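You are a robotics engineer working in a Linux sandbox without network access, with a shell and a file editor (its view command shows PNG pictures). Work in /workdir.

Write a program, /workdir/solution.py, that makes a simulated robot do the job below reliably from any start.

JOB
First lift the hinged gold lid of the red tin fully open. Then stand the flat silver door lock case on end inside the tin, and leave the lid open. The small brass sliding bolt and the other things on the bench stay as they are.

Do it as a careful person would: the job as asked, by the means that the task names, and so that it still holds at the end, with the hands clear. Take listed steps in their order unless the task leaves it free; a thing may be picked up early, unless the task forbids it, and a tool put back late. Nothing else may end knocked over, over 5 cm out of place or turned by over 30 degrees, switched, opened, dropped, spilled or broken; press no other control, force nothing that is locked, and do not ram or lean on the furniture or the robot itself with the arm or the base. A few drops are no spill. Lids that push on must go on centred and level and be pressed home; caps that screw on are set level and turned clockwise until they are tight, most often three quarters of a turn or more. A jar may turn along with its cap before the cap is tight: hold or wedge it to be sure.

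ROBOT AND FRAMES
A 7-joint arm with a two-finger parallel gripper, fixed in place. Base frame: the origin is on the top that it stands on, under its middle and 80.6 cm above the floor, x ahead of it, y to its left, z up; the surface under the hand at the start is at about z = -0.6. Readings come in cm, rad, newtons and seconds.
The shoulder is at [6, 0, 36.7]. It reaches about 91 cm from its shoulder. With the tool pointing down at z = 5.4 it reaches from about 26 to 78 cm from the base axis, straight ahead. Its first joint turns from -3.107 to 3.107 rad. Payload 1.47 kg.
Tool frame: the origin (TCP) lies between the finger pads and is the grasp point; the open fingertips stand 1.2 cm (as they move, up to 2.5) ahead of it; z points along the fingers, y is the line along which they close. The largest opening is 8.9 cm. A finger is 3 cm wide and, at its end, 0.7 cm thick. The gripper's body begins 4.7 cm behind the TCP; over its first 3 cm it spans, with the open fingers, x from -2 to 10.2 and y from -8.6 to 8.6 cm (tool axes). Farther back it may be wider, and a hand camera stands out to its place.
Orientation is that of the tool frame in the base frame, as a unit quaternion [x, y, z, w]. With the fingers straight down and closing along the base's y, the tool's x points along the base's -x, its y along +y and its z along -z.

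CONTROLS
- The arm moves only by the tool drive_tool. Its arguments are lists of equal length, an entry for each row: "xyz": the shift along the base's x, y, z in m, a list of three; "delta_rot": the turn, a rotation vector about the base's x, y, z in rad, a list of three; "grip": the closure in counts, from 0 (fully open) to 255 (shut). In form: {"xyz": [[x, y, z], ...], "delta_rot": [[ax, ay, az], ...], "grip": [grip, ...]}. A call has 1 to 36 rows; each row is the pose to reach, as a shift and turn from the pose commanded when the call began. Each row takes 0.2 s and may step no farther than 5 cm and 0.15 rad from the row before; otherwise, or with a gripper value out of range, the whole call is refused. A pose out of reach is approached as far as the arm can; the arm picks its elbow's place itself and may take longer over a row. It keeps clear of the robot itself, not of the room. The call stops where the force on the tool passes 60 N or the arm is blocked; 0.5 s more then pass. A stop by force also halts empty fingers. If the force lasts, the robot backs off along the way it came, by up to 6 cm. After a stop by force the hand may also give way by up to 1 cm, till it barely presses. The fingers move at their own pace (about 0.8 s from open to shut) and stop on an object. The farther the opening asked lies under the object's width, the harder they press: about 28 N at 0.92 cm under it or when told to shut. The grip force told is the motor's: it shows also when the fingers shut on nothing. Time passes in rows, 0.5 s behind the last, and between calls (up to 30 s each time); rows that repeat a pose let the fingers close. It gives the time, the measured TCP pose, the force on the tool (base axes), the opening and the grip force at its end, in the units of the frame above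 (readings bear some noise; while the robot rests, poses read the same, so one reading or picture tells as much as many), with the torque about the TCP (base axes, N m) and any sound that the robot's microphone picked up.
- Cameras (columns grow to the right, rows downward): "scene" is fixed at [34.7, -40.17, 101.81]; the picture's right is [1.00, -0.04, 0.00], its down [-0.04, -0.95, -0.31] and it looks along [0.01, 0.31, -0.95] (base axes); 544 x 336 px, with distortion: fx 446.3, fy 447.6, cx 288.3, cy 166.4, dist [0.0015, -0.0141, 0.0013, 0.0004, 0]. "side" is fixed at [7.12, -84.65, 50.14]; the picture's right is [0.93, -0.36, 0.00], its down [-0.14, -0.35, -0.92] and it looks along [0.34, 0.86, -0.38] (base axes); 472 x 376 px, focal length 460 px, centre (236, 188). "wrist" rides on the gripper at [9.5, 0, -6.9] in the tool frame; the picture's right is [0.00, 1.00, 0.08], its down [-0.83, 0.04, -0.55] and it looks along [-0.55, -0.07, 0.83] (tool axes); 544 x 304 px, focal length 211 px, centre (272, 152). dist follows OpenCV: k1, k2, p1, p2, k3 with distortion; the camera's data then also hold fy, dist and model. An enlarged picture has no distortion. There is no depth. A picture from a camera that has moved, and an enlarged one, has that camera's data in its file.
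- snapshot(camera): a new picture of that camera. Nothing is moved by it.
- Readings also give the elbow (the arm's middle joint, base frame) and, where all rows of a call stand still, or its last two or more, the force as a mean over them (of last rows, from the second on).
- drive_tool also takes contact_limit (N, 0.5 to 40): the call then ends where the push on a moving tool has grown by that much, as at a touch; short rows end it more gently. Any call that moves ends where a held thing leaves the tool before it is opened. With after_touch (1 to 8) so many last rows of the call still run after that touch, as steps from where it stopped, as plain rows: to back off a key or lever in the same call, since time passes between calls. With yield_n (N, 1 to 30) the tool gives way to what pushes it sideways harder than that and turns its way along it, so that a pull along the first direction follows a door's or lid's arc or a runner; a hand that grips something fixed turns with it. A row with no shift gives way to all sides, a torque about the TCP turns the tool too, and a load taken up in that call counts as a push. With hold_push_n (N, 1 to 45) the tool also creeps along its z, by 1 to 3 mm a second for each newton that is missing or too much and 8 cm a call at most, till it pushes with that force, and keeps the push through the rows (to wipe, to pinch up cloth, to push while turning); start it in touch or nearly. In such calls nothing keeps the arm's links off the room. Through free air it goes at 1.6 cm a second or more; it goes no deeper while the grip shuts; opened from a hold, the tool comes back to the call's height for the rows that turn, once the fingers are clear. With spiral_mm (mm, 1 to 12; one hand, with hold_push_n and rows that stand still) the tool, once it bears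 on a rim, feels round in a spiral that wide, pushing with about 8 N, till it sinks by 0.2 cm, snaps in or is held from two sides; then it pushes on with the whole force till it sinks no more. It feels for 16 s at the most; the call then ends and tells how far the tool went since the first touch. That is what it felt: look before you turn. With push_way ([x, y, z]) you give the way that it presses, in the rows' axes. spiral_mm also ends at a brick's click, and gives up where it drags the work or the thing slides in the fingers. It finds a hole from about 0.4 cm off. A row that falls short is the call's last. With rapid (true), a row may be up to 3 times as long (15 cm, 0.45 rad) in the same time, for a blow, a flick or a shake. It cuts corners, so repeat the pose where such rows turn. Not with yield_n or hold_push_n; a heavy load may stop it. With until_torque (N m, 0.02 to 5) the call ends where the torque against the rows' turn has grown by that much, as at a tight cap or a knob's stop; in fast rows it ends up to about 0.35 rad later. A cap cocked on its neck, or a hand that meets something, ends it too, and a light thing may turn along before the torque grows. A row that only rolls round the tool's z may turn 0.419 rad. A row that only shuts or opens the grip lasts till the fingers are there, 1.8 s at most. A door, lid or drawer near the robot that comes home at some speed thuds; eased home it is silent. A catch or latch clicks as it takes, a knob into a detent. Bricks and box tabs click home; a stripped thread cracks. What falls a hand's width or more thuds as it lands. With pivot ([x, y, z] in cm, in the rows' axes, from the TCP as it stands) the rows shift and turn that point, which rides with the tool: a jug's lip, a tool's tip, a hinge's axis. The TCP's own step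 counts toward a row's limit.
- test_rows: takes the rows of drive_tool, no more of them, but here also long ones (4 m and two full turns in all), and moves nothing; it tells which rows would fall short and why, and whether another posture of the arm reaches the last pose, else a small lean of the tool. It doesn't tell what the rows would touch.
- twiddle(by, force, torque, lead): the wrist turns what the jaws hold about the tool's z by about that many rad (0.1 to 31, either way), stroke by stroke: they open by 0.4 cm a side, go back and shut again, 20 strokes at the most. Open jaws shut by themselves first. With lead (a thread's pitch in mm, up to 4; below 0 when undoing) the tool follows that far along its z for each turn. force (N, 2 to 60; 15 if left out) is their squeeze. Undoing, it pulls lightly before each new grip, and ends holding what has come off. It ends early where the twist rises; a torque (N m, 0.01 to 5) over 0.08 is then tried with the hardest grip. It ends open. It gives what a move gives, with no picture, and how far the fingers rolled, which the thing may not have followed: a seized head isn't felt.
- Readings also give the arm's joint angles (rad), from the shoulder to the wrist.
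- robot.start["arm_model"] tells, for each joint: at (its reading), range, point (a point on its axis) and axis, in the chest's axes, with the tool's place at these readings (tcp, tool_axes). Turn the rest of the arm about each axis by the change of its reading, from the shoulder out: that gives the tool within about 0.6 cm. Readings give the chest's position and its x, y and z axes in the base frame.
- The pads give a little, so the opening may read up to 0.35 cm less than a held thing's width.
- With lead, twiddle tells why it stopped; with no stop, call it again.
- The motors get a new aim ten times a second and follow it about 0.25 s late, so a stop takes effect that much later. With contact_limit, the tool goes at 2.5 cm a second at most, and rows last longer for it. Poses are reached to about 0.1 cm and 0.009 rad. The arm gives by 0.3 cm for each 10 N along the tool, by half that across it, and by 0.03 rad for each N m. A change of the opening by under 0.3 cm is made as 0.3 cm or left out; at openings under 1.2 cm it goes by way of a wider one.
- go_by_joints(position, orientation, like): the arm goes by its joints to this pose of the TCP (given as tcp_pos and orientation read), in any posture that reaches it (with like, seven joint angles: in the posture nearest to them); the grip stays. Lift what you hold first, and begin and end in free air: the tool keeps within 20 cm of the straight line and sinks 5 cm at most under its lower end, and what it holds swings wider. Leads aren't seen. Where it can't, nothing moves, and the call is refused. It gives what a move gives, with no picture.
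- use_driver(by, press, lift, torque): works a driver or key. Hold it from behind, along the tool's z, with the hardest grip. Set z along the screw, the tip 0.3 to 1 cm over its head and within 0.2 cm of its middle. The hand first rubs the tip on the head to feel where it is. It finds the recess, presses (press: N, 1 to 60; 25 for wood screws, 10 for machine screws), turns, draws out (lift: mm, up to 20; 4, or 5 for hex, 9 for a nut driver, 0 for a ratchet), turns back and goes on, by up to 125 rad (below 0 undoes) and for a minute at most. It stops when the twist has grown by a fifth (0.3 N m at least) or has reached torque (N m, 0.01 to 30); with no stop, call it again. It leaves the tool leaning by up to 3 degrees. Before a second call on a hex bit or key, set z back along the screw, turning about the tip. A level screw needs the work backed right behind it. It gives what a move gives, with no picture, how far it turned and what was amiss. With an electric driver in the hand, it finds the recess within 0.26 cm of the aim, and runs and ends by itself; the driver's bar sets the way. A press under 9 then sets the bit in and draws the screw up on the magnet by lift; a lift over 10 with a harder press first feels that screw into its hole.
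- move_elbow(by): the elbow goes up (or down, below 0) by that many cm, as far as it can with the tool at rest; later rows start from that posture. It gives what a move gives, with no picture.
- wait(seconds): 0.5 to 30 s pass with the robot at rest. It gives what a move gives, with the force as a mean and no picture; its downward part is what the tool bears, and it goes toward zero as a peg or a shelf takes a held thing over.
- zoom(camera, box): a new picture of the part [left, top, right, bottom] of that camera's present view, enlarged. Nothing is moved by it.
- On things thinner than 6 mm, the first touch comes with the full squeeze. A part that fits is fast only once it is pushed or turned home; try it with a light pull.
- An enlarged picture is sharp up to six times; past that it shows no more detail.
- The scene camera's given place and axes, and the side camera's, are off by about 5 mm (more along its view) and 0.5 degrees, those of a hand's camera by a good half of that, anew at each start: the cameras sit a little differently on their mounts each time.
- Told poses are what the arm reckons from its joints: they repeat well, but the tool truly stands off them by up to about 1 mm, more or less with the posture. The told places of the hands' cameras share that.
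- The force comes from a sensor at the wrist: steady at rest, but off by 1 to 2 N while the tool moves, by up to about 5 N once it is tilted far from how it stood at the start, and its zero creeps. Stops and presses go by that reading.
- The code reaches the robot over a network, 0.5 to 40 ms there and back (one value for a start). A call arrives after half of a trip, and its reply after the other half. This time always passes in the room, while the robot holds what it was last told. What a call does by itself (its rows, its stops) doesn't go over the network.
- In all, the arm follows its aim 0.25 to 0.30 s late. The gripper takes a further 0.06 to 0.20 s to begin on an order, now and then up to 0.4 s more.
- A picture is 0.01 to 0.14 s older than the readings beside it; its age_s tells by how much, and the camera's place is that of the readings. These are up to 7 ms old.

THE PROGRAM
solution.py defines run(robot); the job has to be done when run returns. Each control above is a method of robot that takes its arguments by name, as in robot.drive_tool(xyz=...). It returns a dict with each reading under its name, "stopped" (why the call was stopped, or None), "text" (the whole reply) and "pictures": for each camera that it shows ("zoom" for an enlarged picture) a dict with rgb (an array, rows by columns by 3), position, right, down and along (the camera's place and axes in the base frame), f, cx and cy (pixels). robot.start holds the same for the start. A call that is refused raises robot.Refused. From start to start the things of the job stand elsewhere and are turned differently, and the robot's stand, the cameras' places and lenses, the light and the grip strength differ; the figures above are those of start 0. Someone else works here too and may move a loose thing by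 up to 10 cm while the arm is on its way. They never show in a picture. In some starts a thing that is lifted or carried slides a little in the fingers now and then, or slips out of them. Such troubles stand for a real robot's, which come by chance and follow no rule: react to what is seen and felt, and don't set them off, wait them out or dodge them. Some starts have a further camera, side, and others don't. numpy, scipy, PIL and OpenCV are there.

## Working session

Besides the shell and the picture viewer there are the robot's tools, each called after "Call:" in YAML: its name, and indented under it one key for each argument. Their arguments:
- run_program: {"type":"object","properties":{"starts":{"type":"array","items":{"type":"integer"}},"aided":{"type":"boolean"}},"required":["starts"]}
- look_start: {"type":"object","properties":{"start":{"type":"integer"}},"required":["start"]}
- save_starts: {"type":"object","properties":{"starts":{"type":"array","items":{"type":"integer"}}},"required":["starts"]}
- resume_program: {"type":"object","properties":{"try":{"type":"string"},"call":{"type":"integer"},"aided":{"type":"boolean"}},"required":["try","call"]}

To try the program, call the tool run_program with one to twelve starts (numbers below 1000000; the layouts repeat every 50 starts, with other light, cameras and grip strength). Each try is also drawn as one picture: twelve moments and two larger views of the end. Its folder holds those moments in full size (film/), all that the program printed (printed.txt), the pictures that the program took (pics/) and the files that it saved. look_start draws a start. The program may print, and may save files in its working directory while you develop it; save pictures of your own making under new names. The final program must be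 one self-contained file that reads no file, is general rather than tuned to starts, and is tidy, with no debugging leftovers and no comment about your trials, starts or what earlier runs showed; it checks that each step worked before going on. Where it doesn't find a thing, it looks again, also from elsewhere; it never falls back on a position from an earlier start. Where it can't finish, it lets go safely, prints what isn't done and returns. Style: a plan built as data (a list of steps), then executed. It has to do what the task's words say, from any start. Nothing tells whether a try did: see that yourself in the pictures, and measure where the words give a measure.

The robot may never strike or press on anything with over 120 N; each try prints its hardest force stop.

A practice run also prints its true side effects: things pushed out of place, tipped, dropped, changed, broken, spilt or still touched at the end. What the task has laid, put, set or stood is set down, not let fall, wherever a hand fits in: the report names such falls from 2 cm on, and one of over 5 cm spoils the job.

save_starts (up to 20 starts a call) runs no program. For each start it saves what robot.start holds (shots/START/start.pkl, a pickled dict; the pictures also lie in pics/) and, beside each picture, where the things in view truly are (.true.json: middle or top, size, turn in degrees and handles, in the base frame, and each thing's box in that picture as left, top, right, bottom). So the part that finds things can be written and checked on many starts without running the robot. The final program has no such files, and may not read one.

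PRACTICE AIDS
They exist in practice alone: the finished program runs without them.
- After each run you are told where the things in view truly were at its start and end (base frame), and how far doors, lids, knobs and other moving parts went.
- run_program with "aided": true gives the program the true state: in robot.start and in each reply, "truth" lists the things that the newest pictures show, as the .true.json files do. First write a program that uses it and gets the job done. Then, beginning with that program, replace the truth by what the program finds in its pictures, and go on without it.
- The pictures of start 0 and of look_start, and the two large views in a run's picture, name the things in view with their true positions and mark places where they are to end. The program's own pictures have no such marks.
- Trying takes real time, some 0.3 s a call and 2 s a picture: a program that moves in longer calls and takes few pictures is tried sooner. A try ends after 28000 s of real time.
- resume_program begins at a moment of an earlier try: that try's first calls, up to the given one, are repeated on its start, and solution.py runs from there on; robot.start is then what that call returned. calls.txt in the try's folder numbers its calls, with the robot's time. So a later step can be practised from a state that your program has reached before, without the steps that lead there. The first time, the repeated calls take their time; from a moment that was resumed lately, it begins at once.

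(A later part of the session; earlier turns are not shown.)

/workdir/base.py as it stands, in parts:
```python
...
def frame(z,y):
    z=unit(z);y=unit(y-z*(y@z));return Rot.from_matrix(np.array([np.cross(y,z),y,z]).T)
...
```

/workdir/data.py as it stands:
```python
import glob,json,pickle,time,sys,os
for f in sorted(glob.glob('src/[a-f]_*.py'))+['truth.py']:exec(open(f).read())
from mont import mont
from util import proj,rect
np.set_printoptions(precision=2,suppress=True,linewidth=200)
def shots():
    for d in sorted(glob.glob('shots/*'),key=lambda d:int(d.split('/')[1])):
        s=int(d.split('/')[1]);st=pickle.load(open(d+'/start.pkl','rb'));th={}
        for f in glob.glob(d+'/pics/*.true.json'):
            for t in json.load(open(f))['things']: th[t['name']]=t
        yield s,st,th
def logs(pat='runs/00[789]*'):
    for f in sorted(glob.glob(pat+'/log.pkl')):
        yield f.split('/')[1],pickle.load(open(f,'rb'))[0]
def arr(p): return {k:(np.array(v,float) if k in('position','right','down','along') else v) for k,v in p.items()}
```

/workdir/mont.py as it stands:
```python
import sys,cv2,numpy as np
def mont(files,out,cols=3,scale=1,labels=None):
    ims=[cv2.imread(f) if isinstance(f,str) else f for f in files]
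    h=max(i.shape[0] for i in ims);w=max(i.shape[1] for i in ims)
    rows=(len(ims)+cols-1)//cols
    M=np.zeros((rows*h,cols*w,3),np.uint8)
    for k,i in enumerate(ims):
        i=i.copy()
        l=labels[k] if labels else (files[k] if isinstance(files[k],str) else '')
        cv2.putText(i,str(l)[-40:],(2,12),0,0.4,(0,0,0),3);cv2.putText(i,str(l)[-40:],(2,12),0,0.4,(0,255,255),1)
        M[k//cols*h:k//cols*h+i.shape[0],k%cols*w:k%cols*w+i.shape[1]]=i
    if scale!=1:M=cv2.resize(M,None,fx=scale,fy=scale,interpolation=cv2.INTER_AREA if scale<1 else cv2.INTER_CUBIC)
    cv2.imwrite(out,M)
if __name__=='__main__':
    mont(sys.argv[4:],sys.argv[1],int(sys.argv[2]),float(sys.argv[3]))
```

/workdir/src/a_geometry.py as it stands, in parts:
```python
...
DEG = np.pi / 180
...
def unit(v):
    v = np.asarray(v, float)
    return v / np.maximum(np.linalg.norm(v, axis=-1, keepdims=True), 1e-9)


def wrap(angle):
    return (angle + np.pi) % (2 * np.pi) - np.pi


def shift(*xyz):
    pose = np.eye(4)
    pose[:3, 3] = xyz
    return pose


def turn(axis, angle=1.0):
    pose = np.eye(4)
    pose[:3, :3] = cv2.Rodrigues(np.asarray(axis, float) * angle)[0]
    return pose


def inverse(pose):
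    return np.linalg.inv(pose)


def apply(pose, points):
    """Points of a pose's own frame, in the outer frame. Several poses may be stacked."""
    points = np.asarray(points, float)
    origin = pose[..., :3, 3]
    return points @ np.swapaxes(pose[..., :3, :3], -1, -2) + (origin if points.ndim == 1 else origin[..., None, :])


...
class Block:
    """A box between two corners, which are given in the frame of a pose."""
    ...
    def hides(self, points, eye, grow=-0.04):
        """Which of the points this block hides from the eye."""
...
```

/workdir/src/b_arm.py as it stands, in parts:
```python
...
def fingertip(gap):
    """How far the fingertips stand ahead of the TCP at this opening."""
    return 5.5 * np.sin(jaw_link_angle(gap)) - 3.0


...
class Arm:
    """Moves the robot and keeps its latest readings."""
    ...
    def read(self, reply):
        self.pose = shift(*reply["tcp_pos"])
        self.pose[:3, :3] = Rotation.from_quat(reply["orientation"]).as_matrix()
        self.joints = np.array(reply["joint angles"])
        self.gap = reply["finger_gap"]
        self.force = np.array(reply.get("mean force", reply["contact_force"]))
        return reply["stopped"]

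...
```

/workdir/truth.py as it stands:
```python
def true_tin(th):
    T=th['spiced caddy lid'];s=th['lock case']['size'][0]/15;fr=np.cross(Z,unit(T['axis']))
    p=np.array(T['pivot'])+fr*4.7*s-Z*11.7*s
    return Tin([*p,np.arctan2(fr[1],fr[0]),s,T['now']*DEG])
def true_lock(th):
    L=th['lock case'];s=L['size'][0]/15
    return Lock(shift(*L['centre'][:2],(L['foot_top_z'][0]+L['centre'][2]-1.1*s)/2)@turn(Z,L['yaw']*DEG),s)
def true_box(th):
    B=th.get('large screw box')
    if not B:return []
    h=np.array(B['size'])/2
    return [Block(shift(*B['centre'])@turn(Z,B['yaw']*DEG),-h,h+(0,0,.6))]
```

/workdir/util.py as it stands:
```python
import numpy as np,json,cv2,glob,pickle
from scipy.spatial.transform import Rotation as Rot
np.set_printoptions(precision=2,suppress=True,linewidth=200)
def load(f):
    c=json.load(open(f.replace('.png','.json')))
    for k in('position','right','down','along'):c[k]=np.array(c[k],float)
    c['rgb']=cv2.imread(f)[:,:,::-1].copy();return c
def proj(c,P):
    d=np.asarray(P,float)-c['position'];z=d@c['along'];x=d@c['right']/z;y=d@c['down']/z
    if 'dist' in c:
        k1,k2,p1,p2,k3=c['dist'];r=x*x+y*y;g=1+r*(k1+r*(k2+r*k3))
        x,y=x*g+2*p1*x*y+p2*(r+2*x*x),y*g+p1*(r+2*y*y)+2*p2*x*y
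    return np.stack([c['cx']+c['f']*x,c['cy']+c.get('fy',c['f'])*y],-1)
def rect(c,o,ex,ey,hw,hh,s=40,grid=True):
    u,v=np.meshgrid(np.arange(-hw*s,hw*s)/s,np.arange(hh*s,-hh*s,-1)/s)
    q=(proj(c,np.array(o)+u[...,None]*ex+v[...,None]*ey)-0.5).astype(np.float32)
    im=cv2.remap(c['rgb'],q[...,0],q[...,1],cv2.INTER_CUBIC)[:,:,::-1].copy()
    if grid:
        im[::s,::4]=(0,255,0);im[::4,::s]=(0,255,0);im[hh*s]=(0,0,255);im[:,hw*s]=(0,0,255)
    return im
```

View /tmp/m.png

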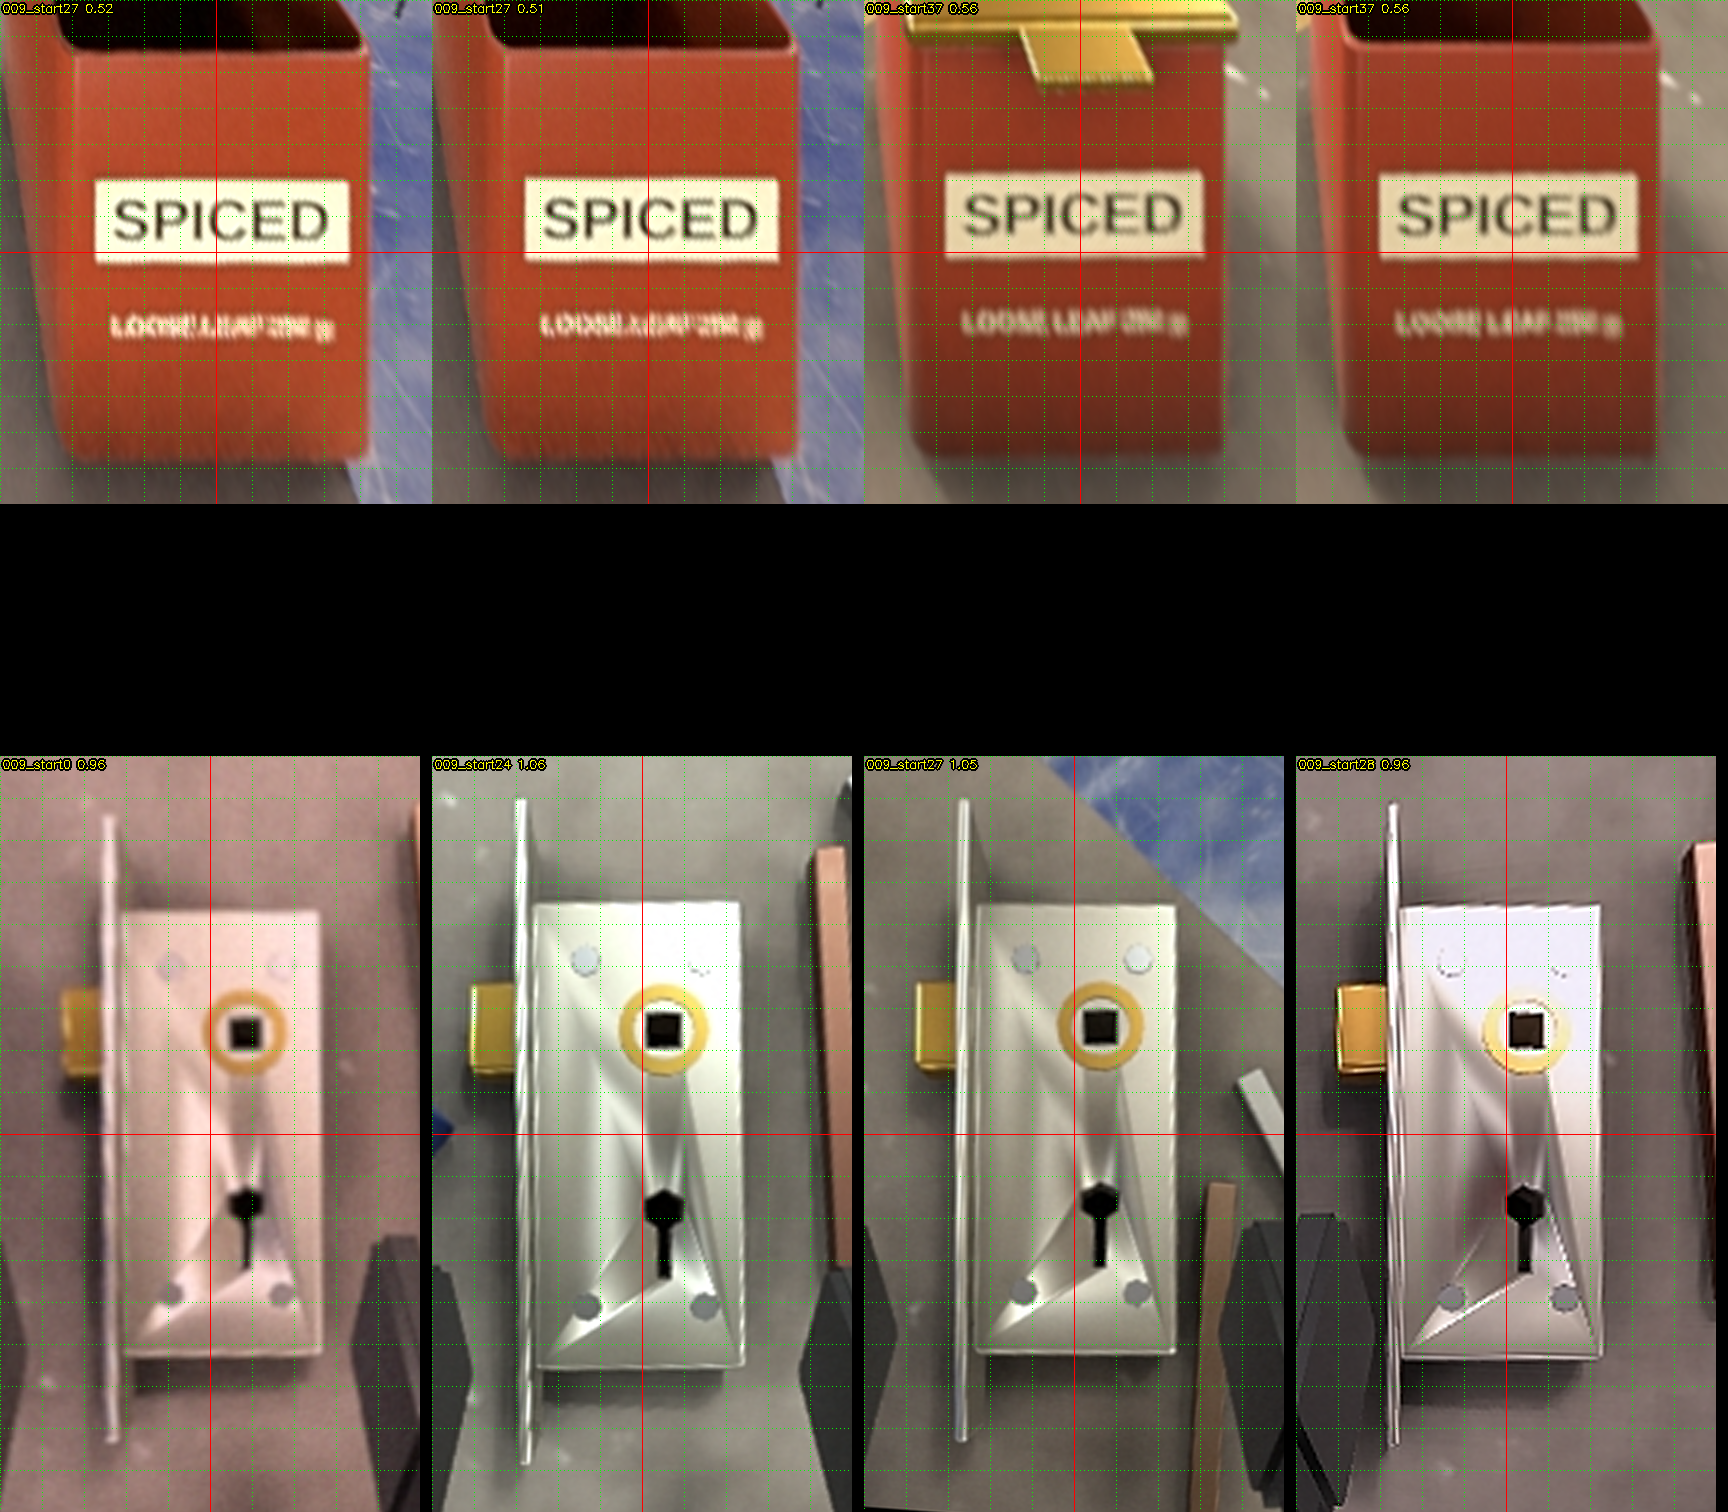

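```bash
cd /workdir && cp -r src src_v1 && cat > src/c_view.py <<'EOF'
# ---------------------------------------------------------------- pictures

DIRECTIONS = 12
RED, NOT_RED, BLUE = range(DIRECTIONS, DIRECTIONS + 3)


def camera_pose(picture):
    pose = shift(*picture["position"])
    axes = np.array([picture["right"], picture["down"], picture["along"]]).T
    pose[:3, :3] = Rotation.from_matrix(axes).as_matrix()
    return pose


def distance_to(mask):
    return np.minimum(cv2.distanceTransform((~mask).astype(np.uint8), cv2.DIST_L2, 5), 200)


def edge_maps(tone):
    """For each direction, how far each pixel lies from an edge that runs that way. Faint edges count less."""
    shade = tone.mean(-1, keepdims=True)
    tone = np.dstack([shade, cv2.GaussianBlur(tone - shade, (0, 0), 0.6) * 1.5])
    dx, dy = (cv2.Scharr(tone, cv2.CV_32F, *order, scale=1 / 32) for order in ((1, 0), (0, 1)))
    square = ((dx + 1j * dy) ** 2).sum(-1)
    strength, across = np.sqrt(np.abs(square)), np.angle(square) / 2
    faint = max(0.012, 3 * np.percentile(strength, 25))
    slopes = [(1e4 * strength * part(across)).astype(np.int16) for part in (np.cos, np.sin)]
    edges = cv2.Canny(*slopes, 1e4 * faint, 1.6e4 * faint, L2gradient=True) > 0
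    maps = []
    for direction in np.arange(DIRECTIONS) * np.pi / DIRECTIONS:
        along = edges & (np.abs(np.cos(across - np.float32(direction))) < 0.26)
        maps.append(np.minimum(distance_to(along & (strength > 2.5 * faint)), 1.5 * distance_to(along) + 0.6))
    return maps


class View:
    """A picture with its camera's pose, and the blocks that are known to stand in its way."""

    def __init__(self, rgb, pose, focal, centre, screens=()):
        self.rgb, self.pose, self.focal, self.centre = rgb, pose, focal, np.array(centre)
        self.eye, self.size, self.screens = pose[:3, 3], np.array(rgb.shape[1::-1]), list(screens)
        tone = np.log(cv2.GaussianBlur(rgb.astype(np.float32), (0, 0), 0.7) + 15)
        red, green, blue = np.moveaxis(cv2.GaussianBlur(tone, (0, 0), 1), -1, 0)
        self.redness = red - green - 0.25 * (green - blue)
        self.redness -= np.clip(np.percentile(self.redness, 75) + 0.06, 0.3, 0.45)
        self.blueness = blue - red - 0.5
        colours = (self.redness > 0, self.redness < 0, self.blueness > 0)
        self.maps = np.array(edge_maps(tone) + [distance_to(mask) for mask in colours])

    def project(self, points):
        local = (points - self.eye) @ self.pose[:3, :3]
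        return self.centre + self.focal * local[..., :2] / np.maximum(local[..., 2:], 0.1)

    def ground(self, pixels, height):
        """Where the rays through the pixels come down to a height."""
        rays = np.column_stack([(pixels - self.centre) / self.focal, np.ones(len(pixels))]) @ self.pose[:3, :3].T
        return self.eye + rays * (height - self.eye[2]) / np.minimum(rays[:, 2:], -1e-3)

    def shows(self, points, blocks=()):
        pixels = self.project(points)
        seen = np.all((pixels > 2) & (pixels < self.size - 2), -1)
        for block in (*self.screens, *blocks):
            seen[seen] = ~block.hides(points[seen], self.eye)
        return seen

    def marks(self, thing):
        """Of the thing's marks: which are seen, and their pixels, their maps and their weights."""
        pieces, spots, colours = thing.marks(self.eye)
        along = np.diff(self.project(pieces), axis=1)[:, 0]
        directions = np.round(np.arctan2(along[:, 1], along[:, 0]) * DIRECTIONS / np.pi).astype(int) % DIRECTIONS
        points = np.vstack([pieces.mean(1), spots])
        lengths = np.linalg.norm(along, axis=1) * np.linalg.norm(points.mean(0) - self.eye) / self.focal
        weights = np.concatenate([lengths, np.full(len(spots), 0.3)])
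        seen = self.shows(points, thing.screens())
        return seen, self.project(points[seen]), np.concatenate([directions, colours])[seen], weights[seen]

    def match(self, pixels, layers, tolerance):
        """How well the picture bears out marks at these pixels, from 0 to 1."""
        column, row = np.moveaxis(np.clip(pixels.astype(np.int32), 0, self.size - 1), -1, 0)
        return 1 / (1 + (self.maps[layers, row, column] / tolerance) ** 2)

    def agreement(self, thing):
        """How much of the thing's edges the picture bears out, and how much of them it should show, in cm."""
        _, pixels, layers, weights = self.marks(thing)
        weights = weights * (layers < DIRECTIONS)
        return np.array([self.match(pixels, layers, 1.5) @ weights, weights.sum()])


class Fit:
    """Seeks the state at which a thing agrees best with some views, by a shrinking cloud of guesses."""
    CHANCE = 0.3

    def __init__(self, build, state, spread, views, prior=None):
        self.build, self.state, self.views = build, np.array(state, float), views
        self.cloud = np.diag(np.square(spread))
        self.prior = prior or (self.state, 2 * np.array(spread))
        self.random = np.random.default_rng(0)
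        self.thing = build(self.state)

    def linearised(self, view, nudged):
        seen, pixels, layers, weights = view.marks(self.thing)
        moved = [np.vstack([pieces.mean(1), spots])[seen] for pieces, spots, _ in (n.marks(view.eye) for n in nudged)]
        slopes = (view.project(np.array(moved)) - pixels).reshape(len(nudged), -1) / 1e-6
        return view, pixels.astype(np.float32), slopes.astype(np.float32), layers, weights

    def doubt(self, states):
        return np.square((states - self.prior[0]) / self.prior[1]).sum(-1)

    def refine(self, rounds):
        for _ in range(rounds):
            nudged = [self.build(state) for state in self.state + 1e-6 * np.eye(len(self.state))]
            parts = [self.linearised(view, nudged) for view in self.views]
            middle = np.zeros(len(self.state))
            for _ in range(3):
                steps = self.random.multivariate_normal(middle, self.cloud, 160, method="cholesky")
                scores = -self.doubt(self.state + steps)
                for view, pixels, slopes, layers, weights in parts:
                    blur = np.sqrt(np.sum(slopes * (self.cloud @ slopes)) / (slopes.shape[1] + 1))
                    moved = pixels + (steps.astype(np.float32) @ slopes).reshape(len(steps), -1, 2)
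                    scores += view.match(moved, layers, max(1.2, 0.6 * blur)) @ weights
                best = steps[np.argsort(-scores)[:20]] - middle
                self.cloud = 0.2 * self.cloud + 0.8 * best.T @ best / len(best)
                middle = middle + best.mean(0)
            self.state = self.state + middle
            self.thing = self.build(self.state)
        return self

    def score(self, tolerance=1.5):
        marks = [(view, *view.marks(self.thing)[1:]) for view in self.views]
        return sum((view.match(pixels, layers, tolerance) - self.CHANCE) @ weights
                   for view, pixels, layers, weights in marks) - self.doubt(self.state)


def best_fit(fits):
    """Refines the fits side by side, drops the worse ones on the way, and gives the best."""
    fits = list(fits)
    for tolerance in (4, 2.5, 1.5):
        fits.sort(key=lambda fit: -fit.refine(2).score(tolerance))
        fits = fits[:max(len(fits) // 3, 3)]
    return max(fits, key=lambda fit: fit.refine(3).score())


def borne_out(thing, views, share=0.55, length=20):
    """Whether each view shows enough of the thing's edges where they should be."""
    found, due = np.array([view.agreement(thing) for view in views]).T
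    return bool(np.all(found >= share * due) and due.sum() > length)


EOF
cat > src/d_things.py <<'EOF'
# ---------------------------------------------------------------- the things

NO_SPOTS = np.zeros((0, 3)), np.zeros(0, int)


def pieces(*lines, length=0.6):
    """Lines through corners, cut into short pieces: an array of (start, end)."""
    cuts = [np.linspace(a, b, int(np.linalg.norm(np.subtract(b, a)) / length) + 2)
            for line in lines for a, b in zip(line, line[1:])]
    return np.concatenate([np.stack([cut[:-1], cut[1:]], 1) for cut in cuts])


def box_lines(low, high):
    corners = list(product(*zip(low, high)))
    return [(corners[a], corners[a | bit]) for a in range(8) for bit in (1, 2, 4) if not a & bit]


def ring(x, y, z, radius, sides, start=0.0):
    angles = start + np.linspace(0, 2 * np.pi, sides + 1)
    return [(x + radius * np.cos(angle), y + radius * np.sin(angle), z) for angle in angles]


def all_round(points):
    return np.vstack([apply(turn(Z, side * np.pi / 2), points) for side in range(4)])


class Fingers:
    """The finger pads, by which the wrist camera's true place is found."""

    def __init__(self, pose, gap):
        self.pose, self.gap = pose, gap

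    def marks(self, eye):
        lines = pieces([(1.4, 0, -0.1), (-1.4, 0, -0.1), (-1.4, 0, -3.4)],
                       [(1.55, 0.2, 0), (1.55, 0.65, 0), (1.55, 0.7, -1.2)], length=0.2)
        lines += (0, self.gap / 2, fingertip(self.gap))
        return apply(self.pose, np.concatenate([lines, lines * (1, -1, 1)])), *NO_SPOTS

    def screens(self):
        return []

    def blocks(self):
        tip, pad = fingertip(self.gap), self.gap / 2
        parts = [[(-1.7, pad - 0.1, tip - 4), (1.7, pad + 1.1, tip + 0.15)], [(-1.6, pad, -12), (1.8, pad + 5, tip - 3.5)]]
        return [Block(self.pose, *np.multiply(part, (1, side, 1))) for part in parts for side in (1, -1)]


class Tin:
    """State: x, y, bench height, the yaw of the front, scale, the lid's angle."""
    HALF, HEIGHT, WALL = 4.5, 11.5, 0.3
    HINGE = np.array([-4.7, 0, 11.7])
    LID = np.array([(0.2, -4.5, 0), (9.2, 4.5, 0.6)])
    TAB = np.array([(9.2, -1.5, 0.15), (10.4, 1.5, 0.5)])
    FULLY_OPEN = 105 * DEG

    CORNERS = all_round([(HALF, -3.95, 0), (HALF, 3.95, 0), (4.3, 4.3, 0)])
    UPRIGHT = pieces([(0, 0, 0.3), (0, 0, HEIGHT - 0.3)])
    BODY_EDGES = np.vstack([
        all_round(pieces(*[[(x, -3.8, z), (x, 3.8, z)] for x, z in ((HALF, 0), (HALF, HEIGHT), (HALF - WALL, HEIGHT))])),
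        pieces([(HALF, -3.55, 5.75), (HALF, 3.55, 5.75), (HALF, 3.55, 8.1), (HALF, -3.55, 8.1), (HALF, -3.55, 5.75)])])
    LID_EDGES = pieces(*box_lines(*LID), *box_lines(*TAB))
    BODY_SPOTS = all_round(list(product([HALF], (-3.3, -1.1, 1.1, 3.3), (0.8, 2.8, 5, 8.8, 10.6))))
    LID_SPOTS = np.array(list(product((1, 3.5, 6, 8.4), (-3.7, -1.2, 1.2, 3.7), (0, 0.6))))

    def __init__(self, state):
        self.state = np.array(state, float)
        self.scale, self.angle = self.state[4:6]
        self.pose = shift(*self.state[:3]) @ turn(Z, self.state[3])

    def lid_pose(self, angle):
        return self.pose @ shift(*self.HINGE * self.scale) @ turn(Y, -angle)

    def body(self):
        return Block(self.pose, *np.array([(-self.HALF, -self.HALF, 0), (self.HALF, self.HALF, self.HEIGHT)]) * self.scale)

    def walls(self, half=HALF):
        wall = np.array([(self.HALF - self.WALL, -half, 0), (self.HALF, half, self.HEIGHT)]) * self.scale
        return [Block(self.pose @ turn(Z, side * np.pi / 2), *wall) for side in range(4)]

    def lid(self):
        return [Block(self.lid_pose(self.angle), *part * self.scale) for part in (self.LID, self.TAB)]

    def blocks(self):
        return [self.body(), *self.lid()]

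    def screens(self):
        return self.walls(self.HALF - 0.2) + self.lid()

    def marks(self, eye):
        eye = apply(inverse(self.pose), eye) / self.scale
        sideways = unit((self.CORNERS - eye)[:, :2]) @ (-eye[1], eye[0])
        outline = [self.UPRIGHT + self.CORNERS[pick(sideways)] for pick in (np.argmin, np.argmax)]
        lid_pose = self.lid_pose(self.angle)
        edges = apply(self.pose, np.vstack([self.BODY_EDGES, *outline]) * self.scale), apply(lid_pose, self.LID_EDGES * self.scale)
        spots = apply(self.pose, self.BODY_SPOTS * self.scale), apply(lid_pose, self.LID_SPOTS * self.scale)
        return np.vstack(edges), np.vstack(spots), np.repeat([RED, NOT_RED], [len(part) for part in spots])


class Lock:
    """Its x runs along it to the latch's end, its y to the faceplate, its z out of the keyhole."""
    BODY = np.array([(-5.4, -2.62, 0), (5.4, 2.37, 1.45)])
    PLATE = np.array([(-7.5, 2.37, 0), (7.5, 2.62, 2.2)])
    LATCH = np.array([(1.45, 2.62, 0.3), (3.55, 3.8, 1.3)])

    HOLES = pieces(ring(2.5, -0.7, 0, 0.58, 4, np.pi / 4), ring(-1.68, -0.7, 0, 0.52, 6),
                   [(-2.1, -0.55, 0), (-3.3, -0.55, 0), (-3.3, -0.85, 0), (-2.1, -0.85, 0)], length=0.4)
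    FITTINGS = pieces(ring(2.5, -0.7, 0, 1.05, 16), ring(2.5, -0.7, 0, 0.72, 12),
                      *[ring(x, y, 0, 0.37, 6) for x in (-4, 4) for y in (1.1, -1.6)])
    EDGES = np.vstack([pieces(*box_lines(*BODY), *box_lines(*PLATE), *box_lines(*LATCH)),
                       HOLES, np.vstack([HOLES, FITTINGS]) + BODY[1] * Z])

    def __init__(self, pose, scale):
        self.pose, self.scale = pose, scale
        self.width = (self.PLATE[1, 1] - self.BODY[0, 1]) * scale

    def outline(self):
        """Points along its edges, in its own frame."""
        lines = [np.linspace((low[0], y, z), (high[0], y, z), int(high[0] - low[0]) + 1)
                 for low, high in (self.BODY, self.PLATE, self.LATCH)
                 for y in (low[1], high[1]) for z in (low[2], high[2])]
        return np.vstack(lines) * self.scale

    def screens(self):
        return [Block(self.pose, *part * self.scale) for part in (self.BODY, self.PLATE, self.LATCH)]

    def marks(self, eye):
        return apply(self.pose, self.EDGES * self.scale), *NO_SPOTS


class Carton:
    """The blue box, which may stand in the hand's way. State: x, y, bench height, yaw, length, width, height."""
    EDGES = pieces(*box_lines((-0.5, -0.5, 0), (0.5, 0.5, 1)), length=0.07)
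    SPOTS = all_round([*product([0.5], (-0.45, -0.15, 0.15, 0.45), (0.1, 0.9)),
                       (0.45, 0.45, 1), (0.45, 0.35, 1), (0.35, 0.45, 1)])

    def __init__(self, state):
        self.pose, self.size = shift(*state[:3]) @ turn(Z, state[3]), np.array(state[4:])

    def screens(self):
        return [Block(self.pose, self.size * (-0.5, -0.5, 0), self.size * (0.5, 0.5, 1))]

    def marks(self, eye):
        return (apply(self.pose, self.EDGES * self.size), apply(self.pose, self.SPOTS * self.size),
                np.full(len(self.SPOTS), BLUE))


EOF
cat >> data.py <<'EOF'
def mkview(pic,tool=None,gap=None,fix=np.eye(4),screens=()):
    P=camera_pose(pic)
    if tool is not None:P=tool@fix@inverse(tool)@P
    return View(pic['rgb'],P,pic['f'],(pic['cx'],pic['cy']),(Fingers(tool,gap).blocks() if gap is not None else [])+list(screens))
def draw(v,things,k=2,edges=False):
    im=v.rgb[:,:,::-1].copy()
    if edges:
        m=v.maps[:12].min(0);im//=3;im[m<.7]=(0,140,255);im[m==0]=255;im[(v.maps[RED]==0)&(m>.7),2]=120;im[(v.maps[BLUE]==0)&(m>.7),0]=200
    im=cv2.resize(im,None,fx=k,fy=k,interpolation=cv2.INTER_CUBIC)
    for t in things:
        _,px,la,w=v.marks(t);m=v.match(px,la,1.5)
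        for p,l,g in zip(px,la,m):
            if l<12:cv2.circle(im,tuple((p*k).astype(int)),1,(0,255,0) if g>.5 else (255,0,255),-1)
    return im
EOF
cat > /tmp/c5.py <<'EOF'
exec(open('data.py').read())
ims=[];lab=[]
for n,l in logs('runs/009*'):
    for tag,i in(('tin',0),('tin',3),('lock',1)):
        e=[e for e in l if e['tag']==tag][i];t=time.time();v=mkview(e['pic'],e['tool'],e['gap']);t=time.time()-t
        ims.append(draw(v,[],1,True));lab.append(f'{n} {t:.2f}')
mont(ims,'/tmp/m.png',3,1.1,lab)
EOF
python /tmp/c5.py
```

```text
(no output)
```

View /tmp/m.png

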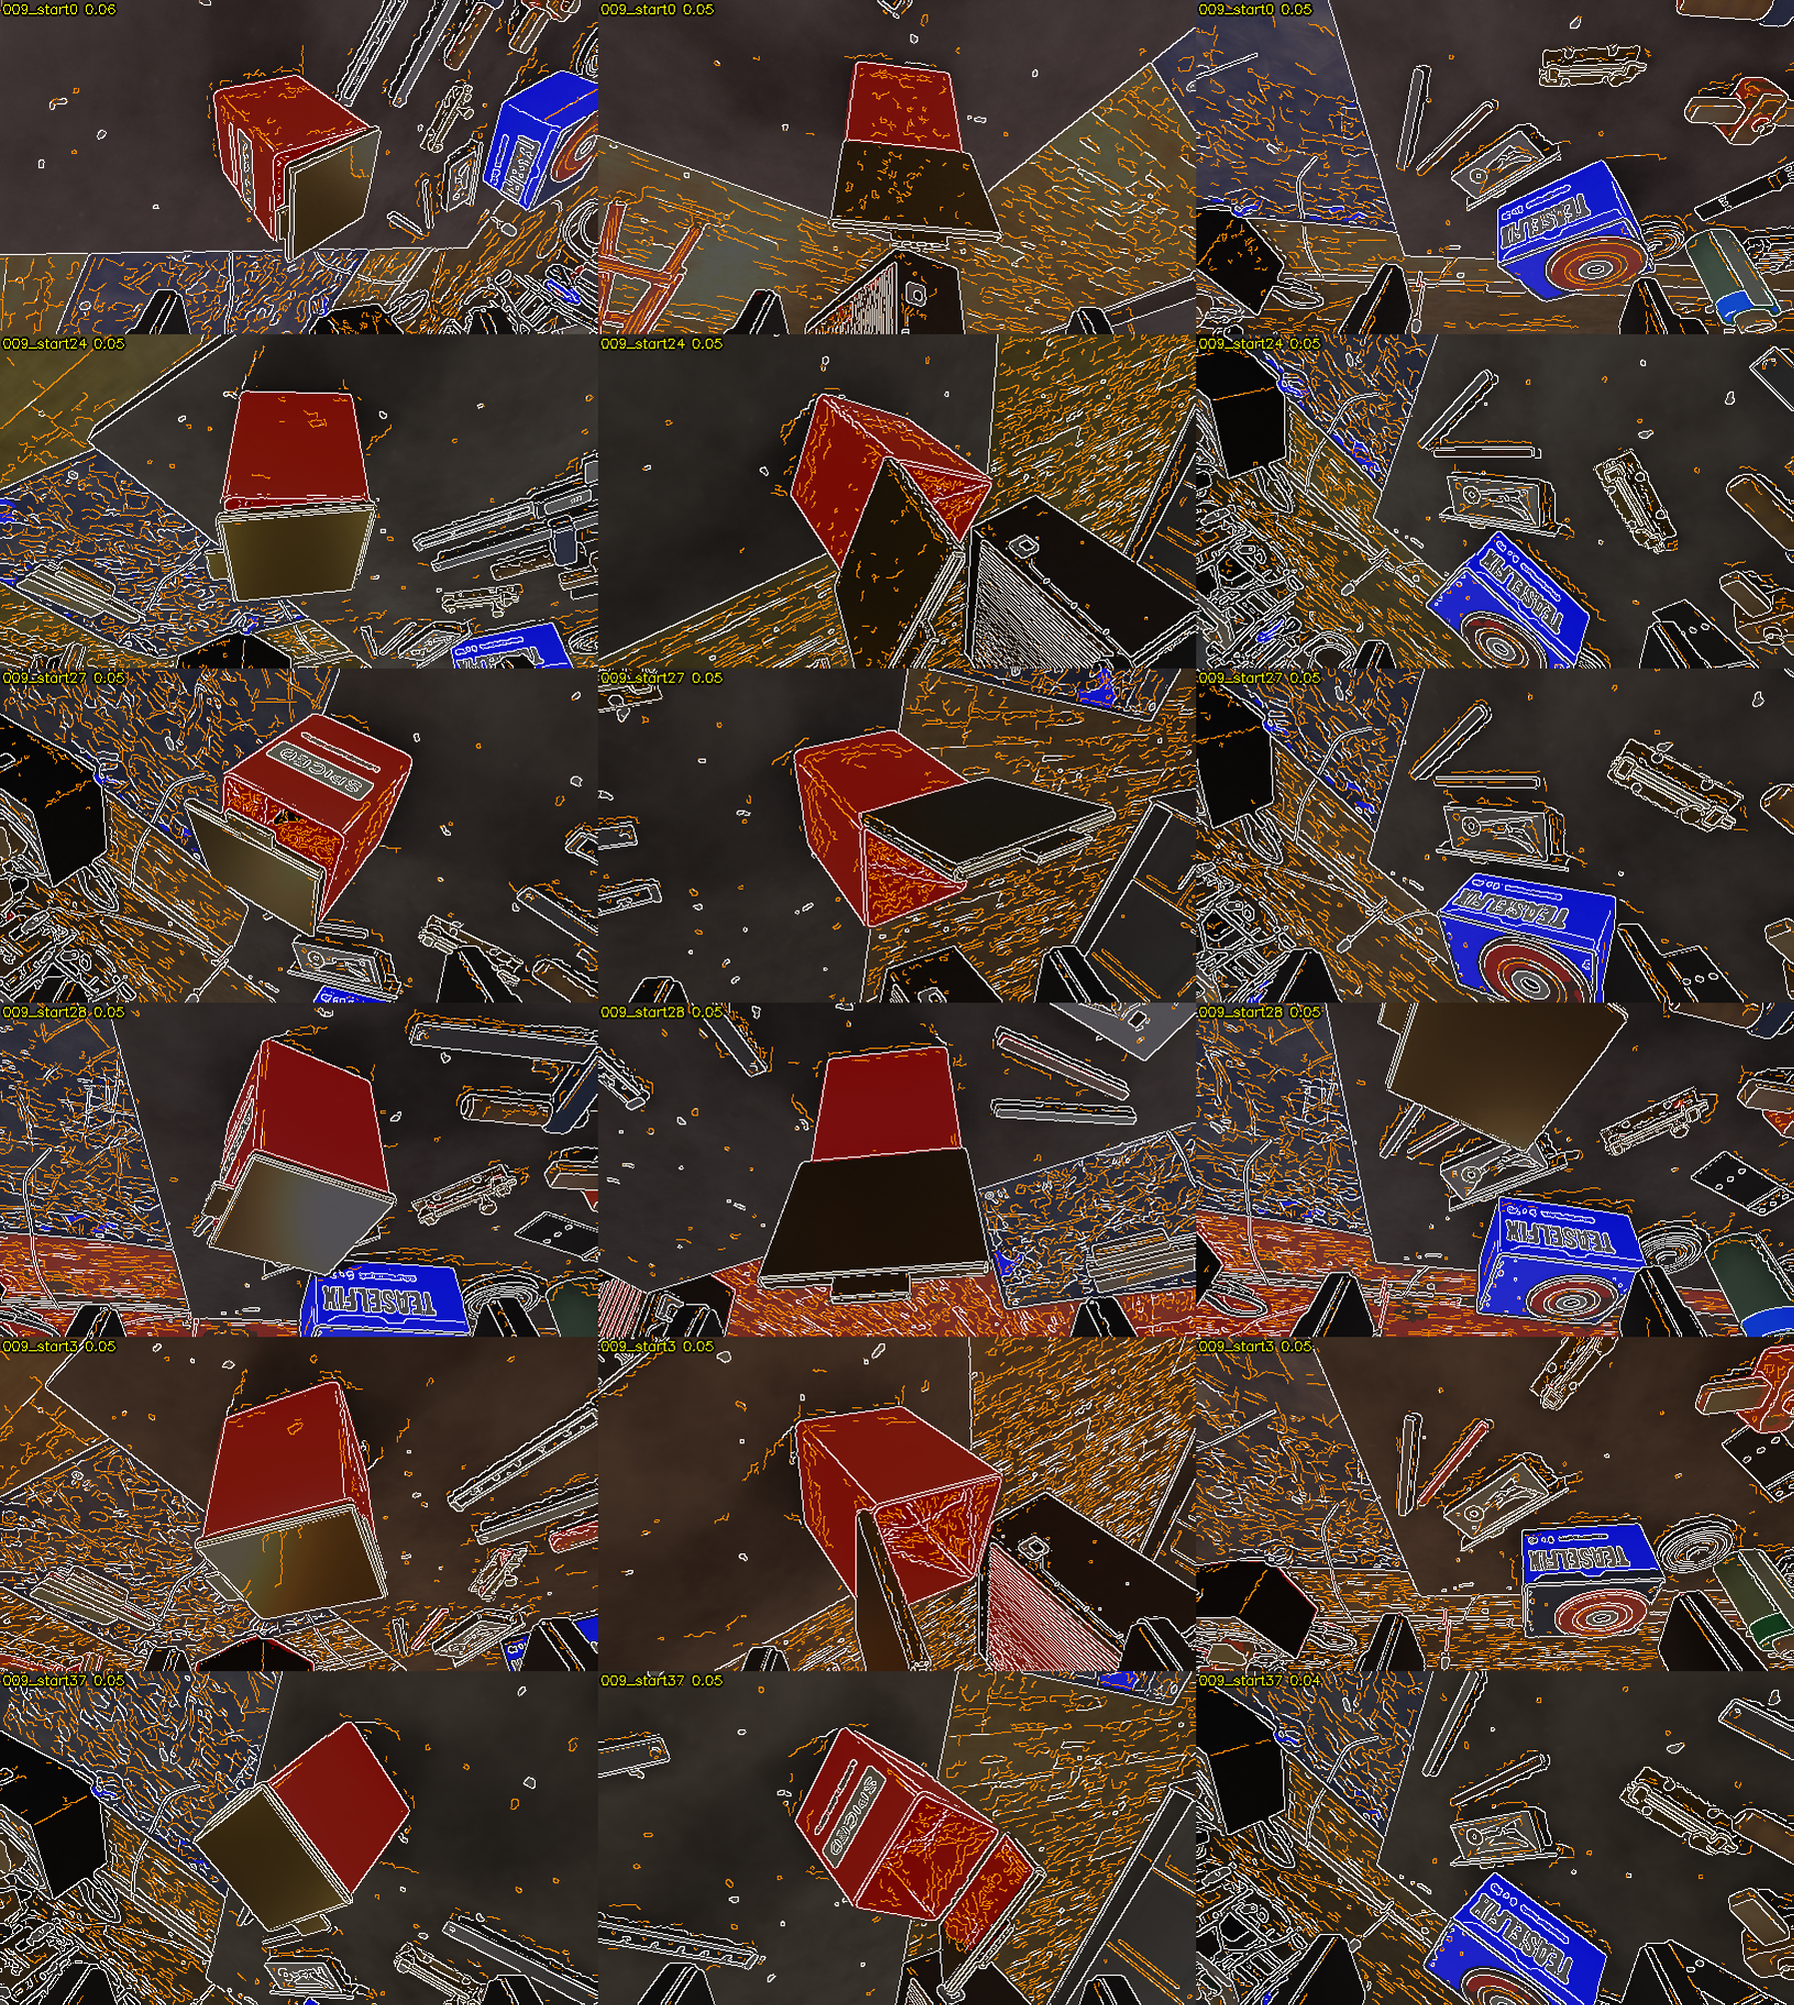

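```bash
cd /workdir && python - <<'EOF'
s=open('src/c_view.py').read()
a=s.index("    faint = max(");b=s.index("class View")
s=s[:a]+'''    faint = 1e4 * max(0.02, 3.5 * np.percentile(strength, 25))
    slopes = [(1e4 * strength * part(across)).astype(np.int16) for part in (np.cos, np.sin)]
    edges = cv2.Canny(*slopes, faint, 1.7 * faint, L2gradient=True) > 0
    directions = np.arange(DIRECTIONS, dtype=np.float32) * np.pi / DIRECTIONS
    return [distance_to(edges & (np.abs(np.cos(across - direction)) < 0.26)) for direction in directions]


'''+s[b:]
s=s.replace(" Faint edges count less.","").replace("blue - red - 0.5","blue - red - 0.42")
open('src/c_view.py','w').write(s)
EOF
cat > /tmp/c6.py <<'EOF'
exec(open('data.py').read())
R=[];V=[];t=time.time()
for s,st,th in shots():
    class r:start=st
    A=Arm(r);v=mkview(st['pictures']['wrist'])
    f=best_fit(Fit(lambda x:Fingers(A.pose@shift(*x),A.gap),x0,[.15]*3,[v],(0,.5)) for x0 in [np.zeros(3),*np.eye(3)*.2,*-np.eye(3)*.2])
    a=v.agreement(f.thing);R.append([*f.state,a[0]/a[1],a[1]]);V.append((v,A,f.state))
R=np.array(R);print(R.T);print(R.mean(0),R.std(0),time.time()-t)
# mean picture from a common viewpoint is not possible; check each line's residual instead
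for name,line,dirs in (('tip',[(1.2,0,-.1),(-1.2,0,-.1)],Z),('far',[(-1.4,0,-.3),(-1.4,0,-3.3)],X),('top',[(1.55,.25,0),(1.55,.6,0)],Z),('out',[(1.55,.65,-.1),(1.55,.7,-1.2)],Y)):
    out=[]
    for v,A,x in V:
      for sg in(1,-1):
        class T:
            def __init__(s,d):s.d=d
            def screens(s):return []
            def marks(s,eye):return apply(A.pose@shift(*x),(pieces(line,length=.1)+(0,A.gap/2,fingertip(A.gap))+dirs*s.d)*(1,sg,1)),*NO_SPOTS
        ds=np.linspace(-.25,.25,51);sc=[v.agreement(T(d)) for d in ds]
        if sc[25][1]>.2:out.append(ds[np.argmax(ndimage.gaussian_filter1d([a[0] for a in sc],1.5))])
    print(name,np.percentile(out,[10,50,90]))
EOF
python /tmp/c6.py
```

```text
[[-0.2  -0.45 -0.05 -0.14 -0.23 -0.2   0.05 -0.3  -0.17 -0.3  -0.1  -0.21 -0.35 -0.13 -0.11 -0.11 -0.21  0.16  0.27 -0.24 -0.16 -0.22 -0.04 -0.15  0.2  -0.34 -0.14 -0.04 -0.07 -0.18 -0.29 -0.01
   0.14  0.28  0.06 -0.24  0.02  0.22 -0.11 -0.25 -0.16 -0.29  0.15 -0.33  0.24  0.09]
 [ 0.07 -0.15  0.45 -0.04  0.    0.03  0.15 -0.13 -0.14 -0.3  -0.02 -0.11  0.14  0.16 -0.01 -0.02 -0.02  0.23  0.15 -0.25  0.14 -0.13 -0.36  0.07 -0.25  0.03  0.12 -0.05 -0.18  0.    0.32 -0.03
  -0.1   0.18  0.31  0.08  0.2   0.08 -0.02  0.02 -0.17 -0.2   0.17  0.06 -0.07 -0.21]
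 [ 0.32 -0.08 -0.37 -0.5   0.21 -0.16 -0.6   0.05 -0.37  0.17  0.06 -0.43  0.31  0.14 -0.1  -0.33  0.3  -0.06 -0.14  0.1  -0.06  0.22  0.13 -0.44 -0.34  0.12 -0.03  0.36  0.13 -0.45 -0.31  0.09
  -0.27 -0.15 -0.18 -0.08 -0.32 -0.38  0.23  0.09  0.25 -0.09 -0.09  0.08 -0.8  -0.3 ]
 [ 0.89  0.91  0.84  0.88  0.9   0.83  0.86  0.87  0.83  0.86  0.88  0.87  0.93  0.82  0.88  0.88  0.88  0.86  0.69  0.85  0.86  0.87  0.87  0.88  0.88  0.79  0.91  0.86  0.86  0.86  0.84  0.86
   0.88  0.83  0.89  0.88  0.89  0.87  0.87  0.92  0.85  0.86  0.81  0.87  0.84  0.85]
 [14.49 14.65 12.16 15.15 14.94 14.44 12.89 14.31 10.71 14.21 14.52 11.88 14.3  11.03 12.03 13.14 14.37 14.08 14.86 14.56 12.17 11.65 14.64 15.22 13.74 14.36 14.95 13.78 14.36 13.9   9.98 12.08
  14.24 13.39 14.49 12.52 14.43 14.41 12.06 14.69 12.59 13.45 12.71 14.93 14.83 15.13]]
[-0.1   0.   -0.09  0.86 13.64] [0.18 0.17 0.27 0.04 1.3 ] 4.267770528793335
tip [-0.01  0.01  0.05]
far [-0.04 -0.01  0.02]
top [-0.19 -0.14 -0.06]
out [0.   0.02 0.07]
```

```bash
cd /workdir && python - <<'EOF'
s=open('src/d_things.py').read()
a=s.index("class Fingers");b=s.index("    def screens(self):\n        return []")
s=s[:a]+'''class Fingers:
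    """The fingers, by whose edges the wrist camera's true place is found."""
    EDGES = pieces([(1.3, 0, -0.18), (-1.5, 0, -0.18), (-1.5, 0, -3.5)],
                   [(1.5, 0.2, -0.27), (1.5, 0.65, -0.27), (1.5, 0.7, -1.3)], length=0.2)

    def __init__(self, pose, gap):
        self.pose, self.gap = pose, gap

    def marks(self, eye):
        edges = self.EDGES + (0, self.gap / 2, fingertip(self.gap))
        return apply(self.pose, np.vstack([edges, edges * (1, -1, 1)])), *NO_SPOTS

'''+s[b:]
open('src/d_things.py','w').write(s)
EOF
cat >> data.py <<'EOF'
def calib(l):
    es=[e for e in l if e['cam']=='wrist' and e['gap']>8.7][:3]
    vs=[View(e['pic']['rgb'],inverse(e['tool'])@camera_pose(e['pic']),e['pic']['f'],(e['pic']['cx'],e['pic']['cy'])) for e in es]
    f=best_fit(Fit(lambda x:Fingers(shift(*x),8.875),x0,[.15]*3,vs,(0,.5)) for x0 in [np.zeros(3),*np.eye(3)*.25,*-np.eye(3)*.25])
    return shift(*-f.state)
EOF
cat > /tmp/c7.py <<'EOF'
exec(open('data.py').read())
ims=[];lab=[];rng=np.random.default_rng(1)
for n,l in logs('runs/00[89]*'):
    if len(l)<10:continue
    fix=calib(l);print(n,fix[:3,3])
    es=[e for e in l if e['tag']=='tin']
    for i in range(0,len(es),2):
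        T=true_tin(es[i+1]['th'])
        for fx in (np.eye(4),fix):
            vs=[mkview(e['pic'],e['tool'],e['gap'],fx) for e in es[i:i+2]];t=time.time()
            x0=T.state[:2]+rng.normal(0,1.5,2)
            f=best_fit(Fit(Tin,[*x0,-.5,y*DEG,1,a*DEG],[2,2,.5,.25,.04,.2],vs) for y in range(0,360,30) for a in (10,55,100))
            d=f.state-T.state;d[3]=wrap(d[3])/DEG;d[5]/=DEG;d[4]*=10
            tab=lambda t:apply(t.lid_pose(t.angle),np.array([9.2,0,.3])*t.scale)
            print('  ',d,'tab',tab(f.thing)-tab(T),[round(float(np.divide(*v.agreement(f.thing))),2) for v in vs],'%.0f %.1fs'%(f.score(),time.time()-t))
        if len(ims)<8:ims+=[draw(v,[f.thing])[:,200:900] for v in vs[:1]]
mont(ims[:6],'/tmp/m.png',3,1)
EOF
python /tmp/c7.py
```

```text
008_start10 [-0.01  0.05 -0.24]
   [-0.04 -0.27  0.12  0.23 -0.11 -1.09] tab [-0.01 -0.28 -0.2 ] [0.76, 0.78] 136 1.2s
   [ 0.05 -0.07 -0.11  0.34  0.02  0.47] tab [ 0.07 -0.09 -0.  ] [0.76, 0.77] 136 1.3s
   [ 0.03 -0.14  0.    0.44 -0.15  1.36] tab [ 0.1  -0.03 -0.37] [0.77, 0.78] 127 1.2s
   [ 0.09 -0.05  0.02  0.45 -0.07  1.09] tab [ 0.18  0.05 -0.19] [0.77, 0.79] 129 1.3s
009_start0 [ 0.13 -0.08 -0.42]
   [ 0.2   0.11  0.31  0.3  -0.38  1.77] tab [0.31 0.31 0.04] [0.69, 0.75] 101 1.2s
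   [ 0.04 -0.04  0.39  0.9  -0.2  -1.53] tab [ 0.12 -0.03 -0.12] [0.74, 0.81] 107 1.3s
   [ 0.1   0.2   0.09 -0.47 -0.2  -1.01] tab [ 0.04 -0.08 -0.27] [0.77, 0.69] 114 1.2s
   [ 0.09  0.13  0.2   0.31 -0.15 -0.57] tab [-0.02 -0.03 -0.09] [0.77, 0.73] 116 1.3s
009_start24 [-0.25  0.24  0.25]
   [ 0.26 -0.08  0.02  0.2  -0.19  0.35] tab [ 0.2  -0.01 -0.17] [0.68, 0.74] 96 1.2s
   [-0.06  0.07  0.57  0.01 -0.32  0.3 ] tab [-0.17  0.16  0.2 ] [0.76, 0.79] 107 1.2s
   [-0.26  0.33  0.27  0.   -0.24 -1.34] tab [ 0.04  0.08 -0.16] [0.61, 0.72] 86 1.2s
   [-0.25  0.21  0.47  0.53 -0.23 -0.47] tab [-0.11  0.01  0.03] [0.75, 0.77] 103 1.2s
009_start27 [-0.07  0.06 -0.43]
   [-0.07 -0.21  0.24  0.32 -0.15 -0.57] tab [-0.04 -0.21 -0.07] [0.79, 0.74] 133 1.2s
   [-0.11 -0.07  0.33 -0.19 -0.07 -0.61] tab [-0.13 -0.07  0.13] [0.75, 0.74] 131 1.2s
   [ 0.03 -0.04 -0.02 -0.55 -0.12 -0.62] tab [-0.03 -0.23 -0.24] [0.82, 0.75] 147 1.2s
   [-0.17  0.05  0.26 -0.12 -0.1   0.35] tab [-0.16  0.03  0.05] [0.8, 0.67] 134 1.2s
009_start28 [-0.05  0.18 -0.2 ]
   [ 0.41 -0.08 -0.26 -0.07 -0.03  0.01] tab [ 0.4  -0.07 -0.3 ] [0.81, 0.59] 86 1.2s
   [ 0.07 -0.07  0.14  0.28 -0.05 -0.61] tab [ 0.08 -0.05 -0.02] [0.82, 0.73] 99 1.2s
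   [ 0.21 -0.14 -0.23  0.44 -0.01  0.67] tab [ 0.13 -0.07 -0.27] [0.76, 0.53] 87 1.2s
   [ 0.06  0.02 -0.09  0.6   0.06  0.14] tab [-0.03  0.06  0.04] [0.74, 0.79] 107 1.2s
009_start3 [0.03 0.04 0.43]
   [ 0.04  0.18  0.59  0.18 -0.09 -0.7 ] tab [0.06 0.21 0.36] [0.73, 0.8] 111 1.2s
   [ 0.08  0.07  0.31  0.34 -0.16  0.07] tab [0.12 0.13 0.13] [0.8, 0.81] 119 1.2s
   [ 0.02  0.13  0.52  0.05 -0.1  -0.11] tab [-0.01  0.04  0.32] [0.7, 0.65] 91 1.2s
   [ 0.03  0.08  0.23 -1.08 -0.2   0.2 ] tab [ 0.15 -0.07 -0.19] [0.74, 0.71] 102 1.2s
009_start37 [-0.29 -0.09  0.26]
   [ 0.19 -0.13 -0.11  0.18  0.11 -0.02] tab [ 0.16 -0.08  0.02] [0.73, 0.83] 108 1.2s
   [ 0.04  0.07  0.3   0.17 -0.09  0.32] tab [0.04 0.03 0.24] [0.8, 0.8] 114 1.2s
   [-0.02  0.01  0.03  0.15  0.07  0.29] tab [-0.01 -0.02  0.18] [0.65, 0.72] 110 1.2s
   [-0.06  0.1   0.24 -0.46 -0.07  0.04] tab [-0.05  0.09  0.11] [0.73, 0.76] 119 1.2s
   [ 0.   -0.03  0.09  0.14 -0.06 -0.18] tab [ 0.01  0.05 -0.03] [0.74, 0.76] 142 1.2s
   [-0.06  0.07  0.34  0.21 -0.08 -0.34] tab [-0.06  0.18  0.2 ] [0.76, 0.77] 144 1.2s
```

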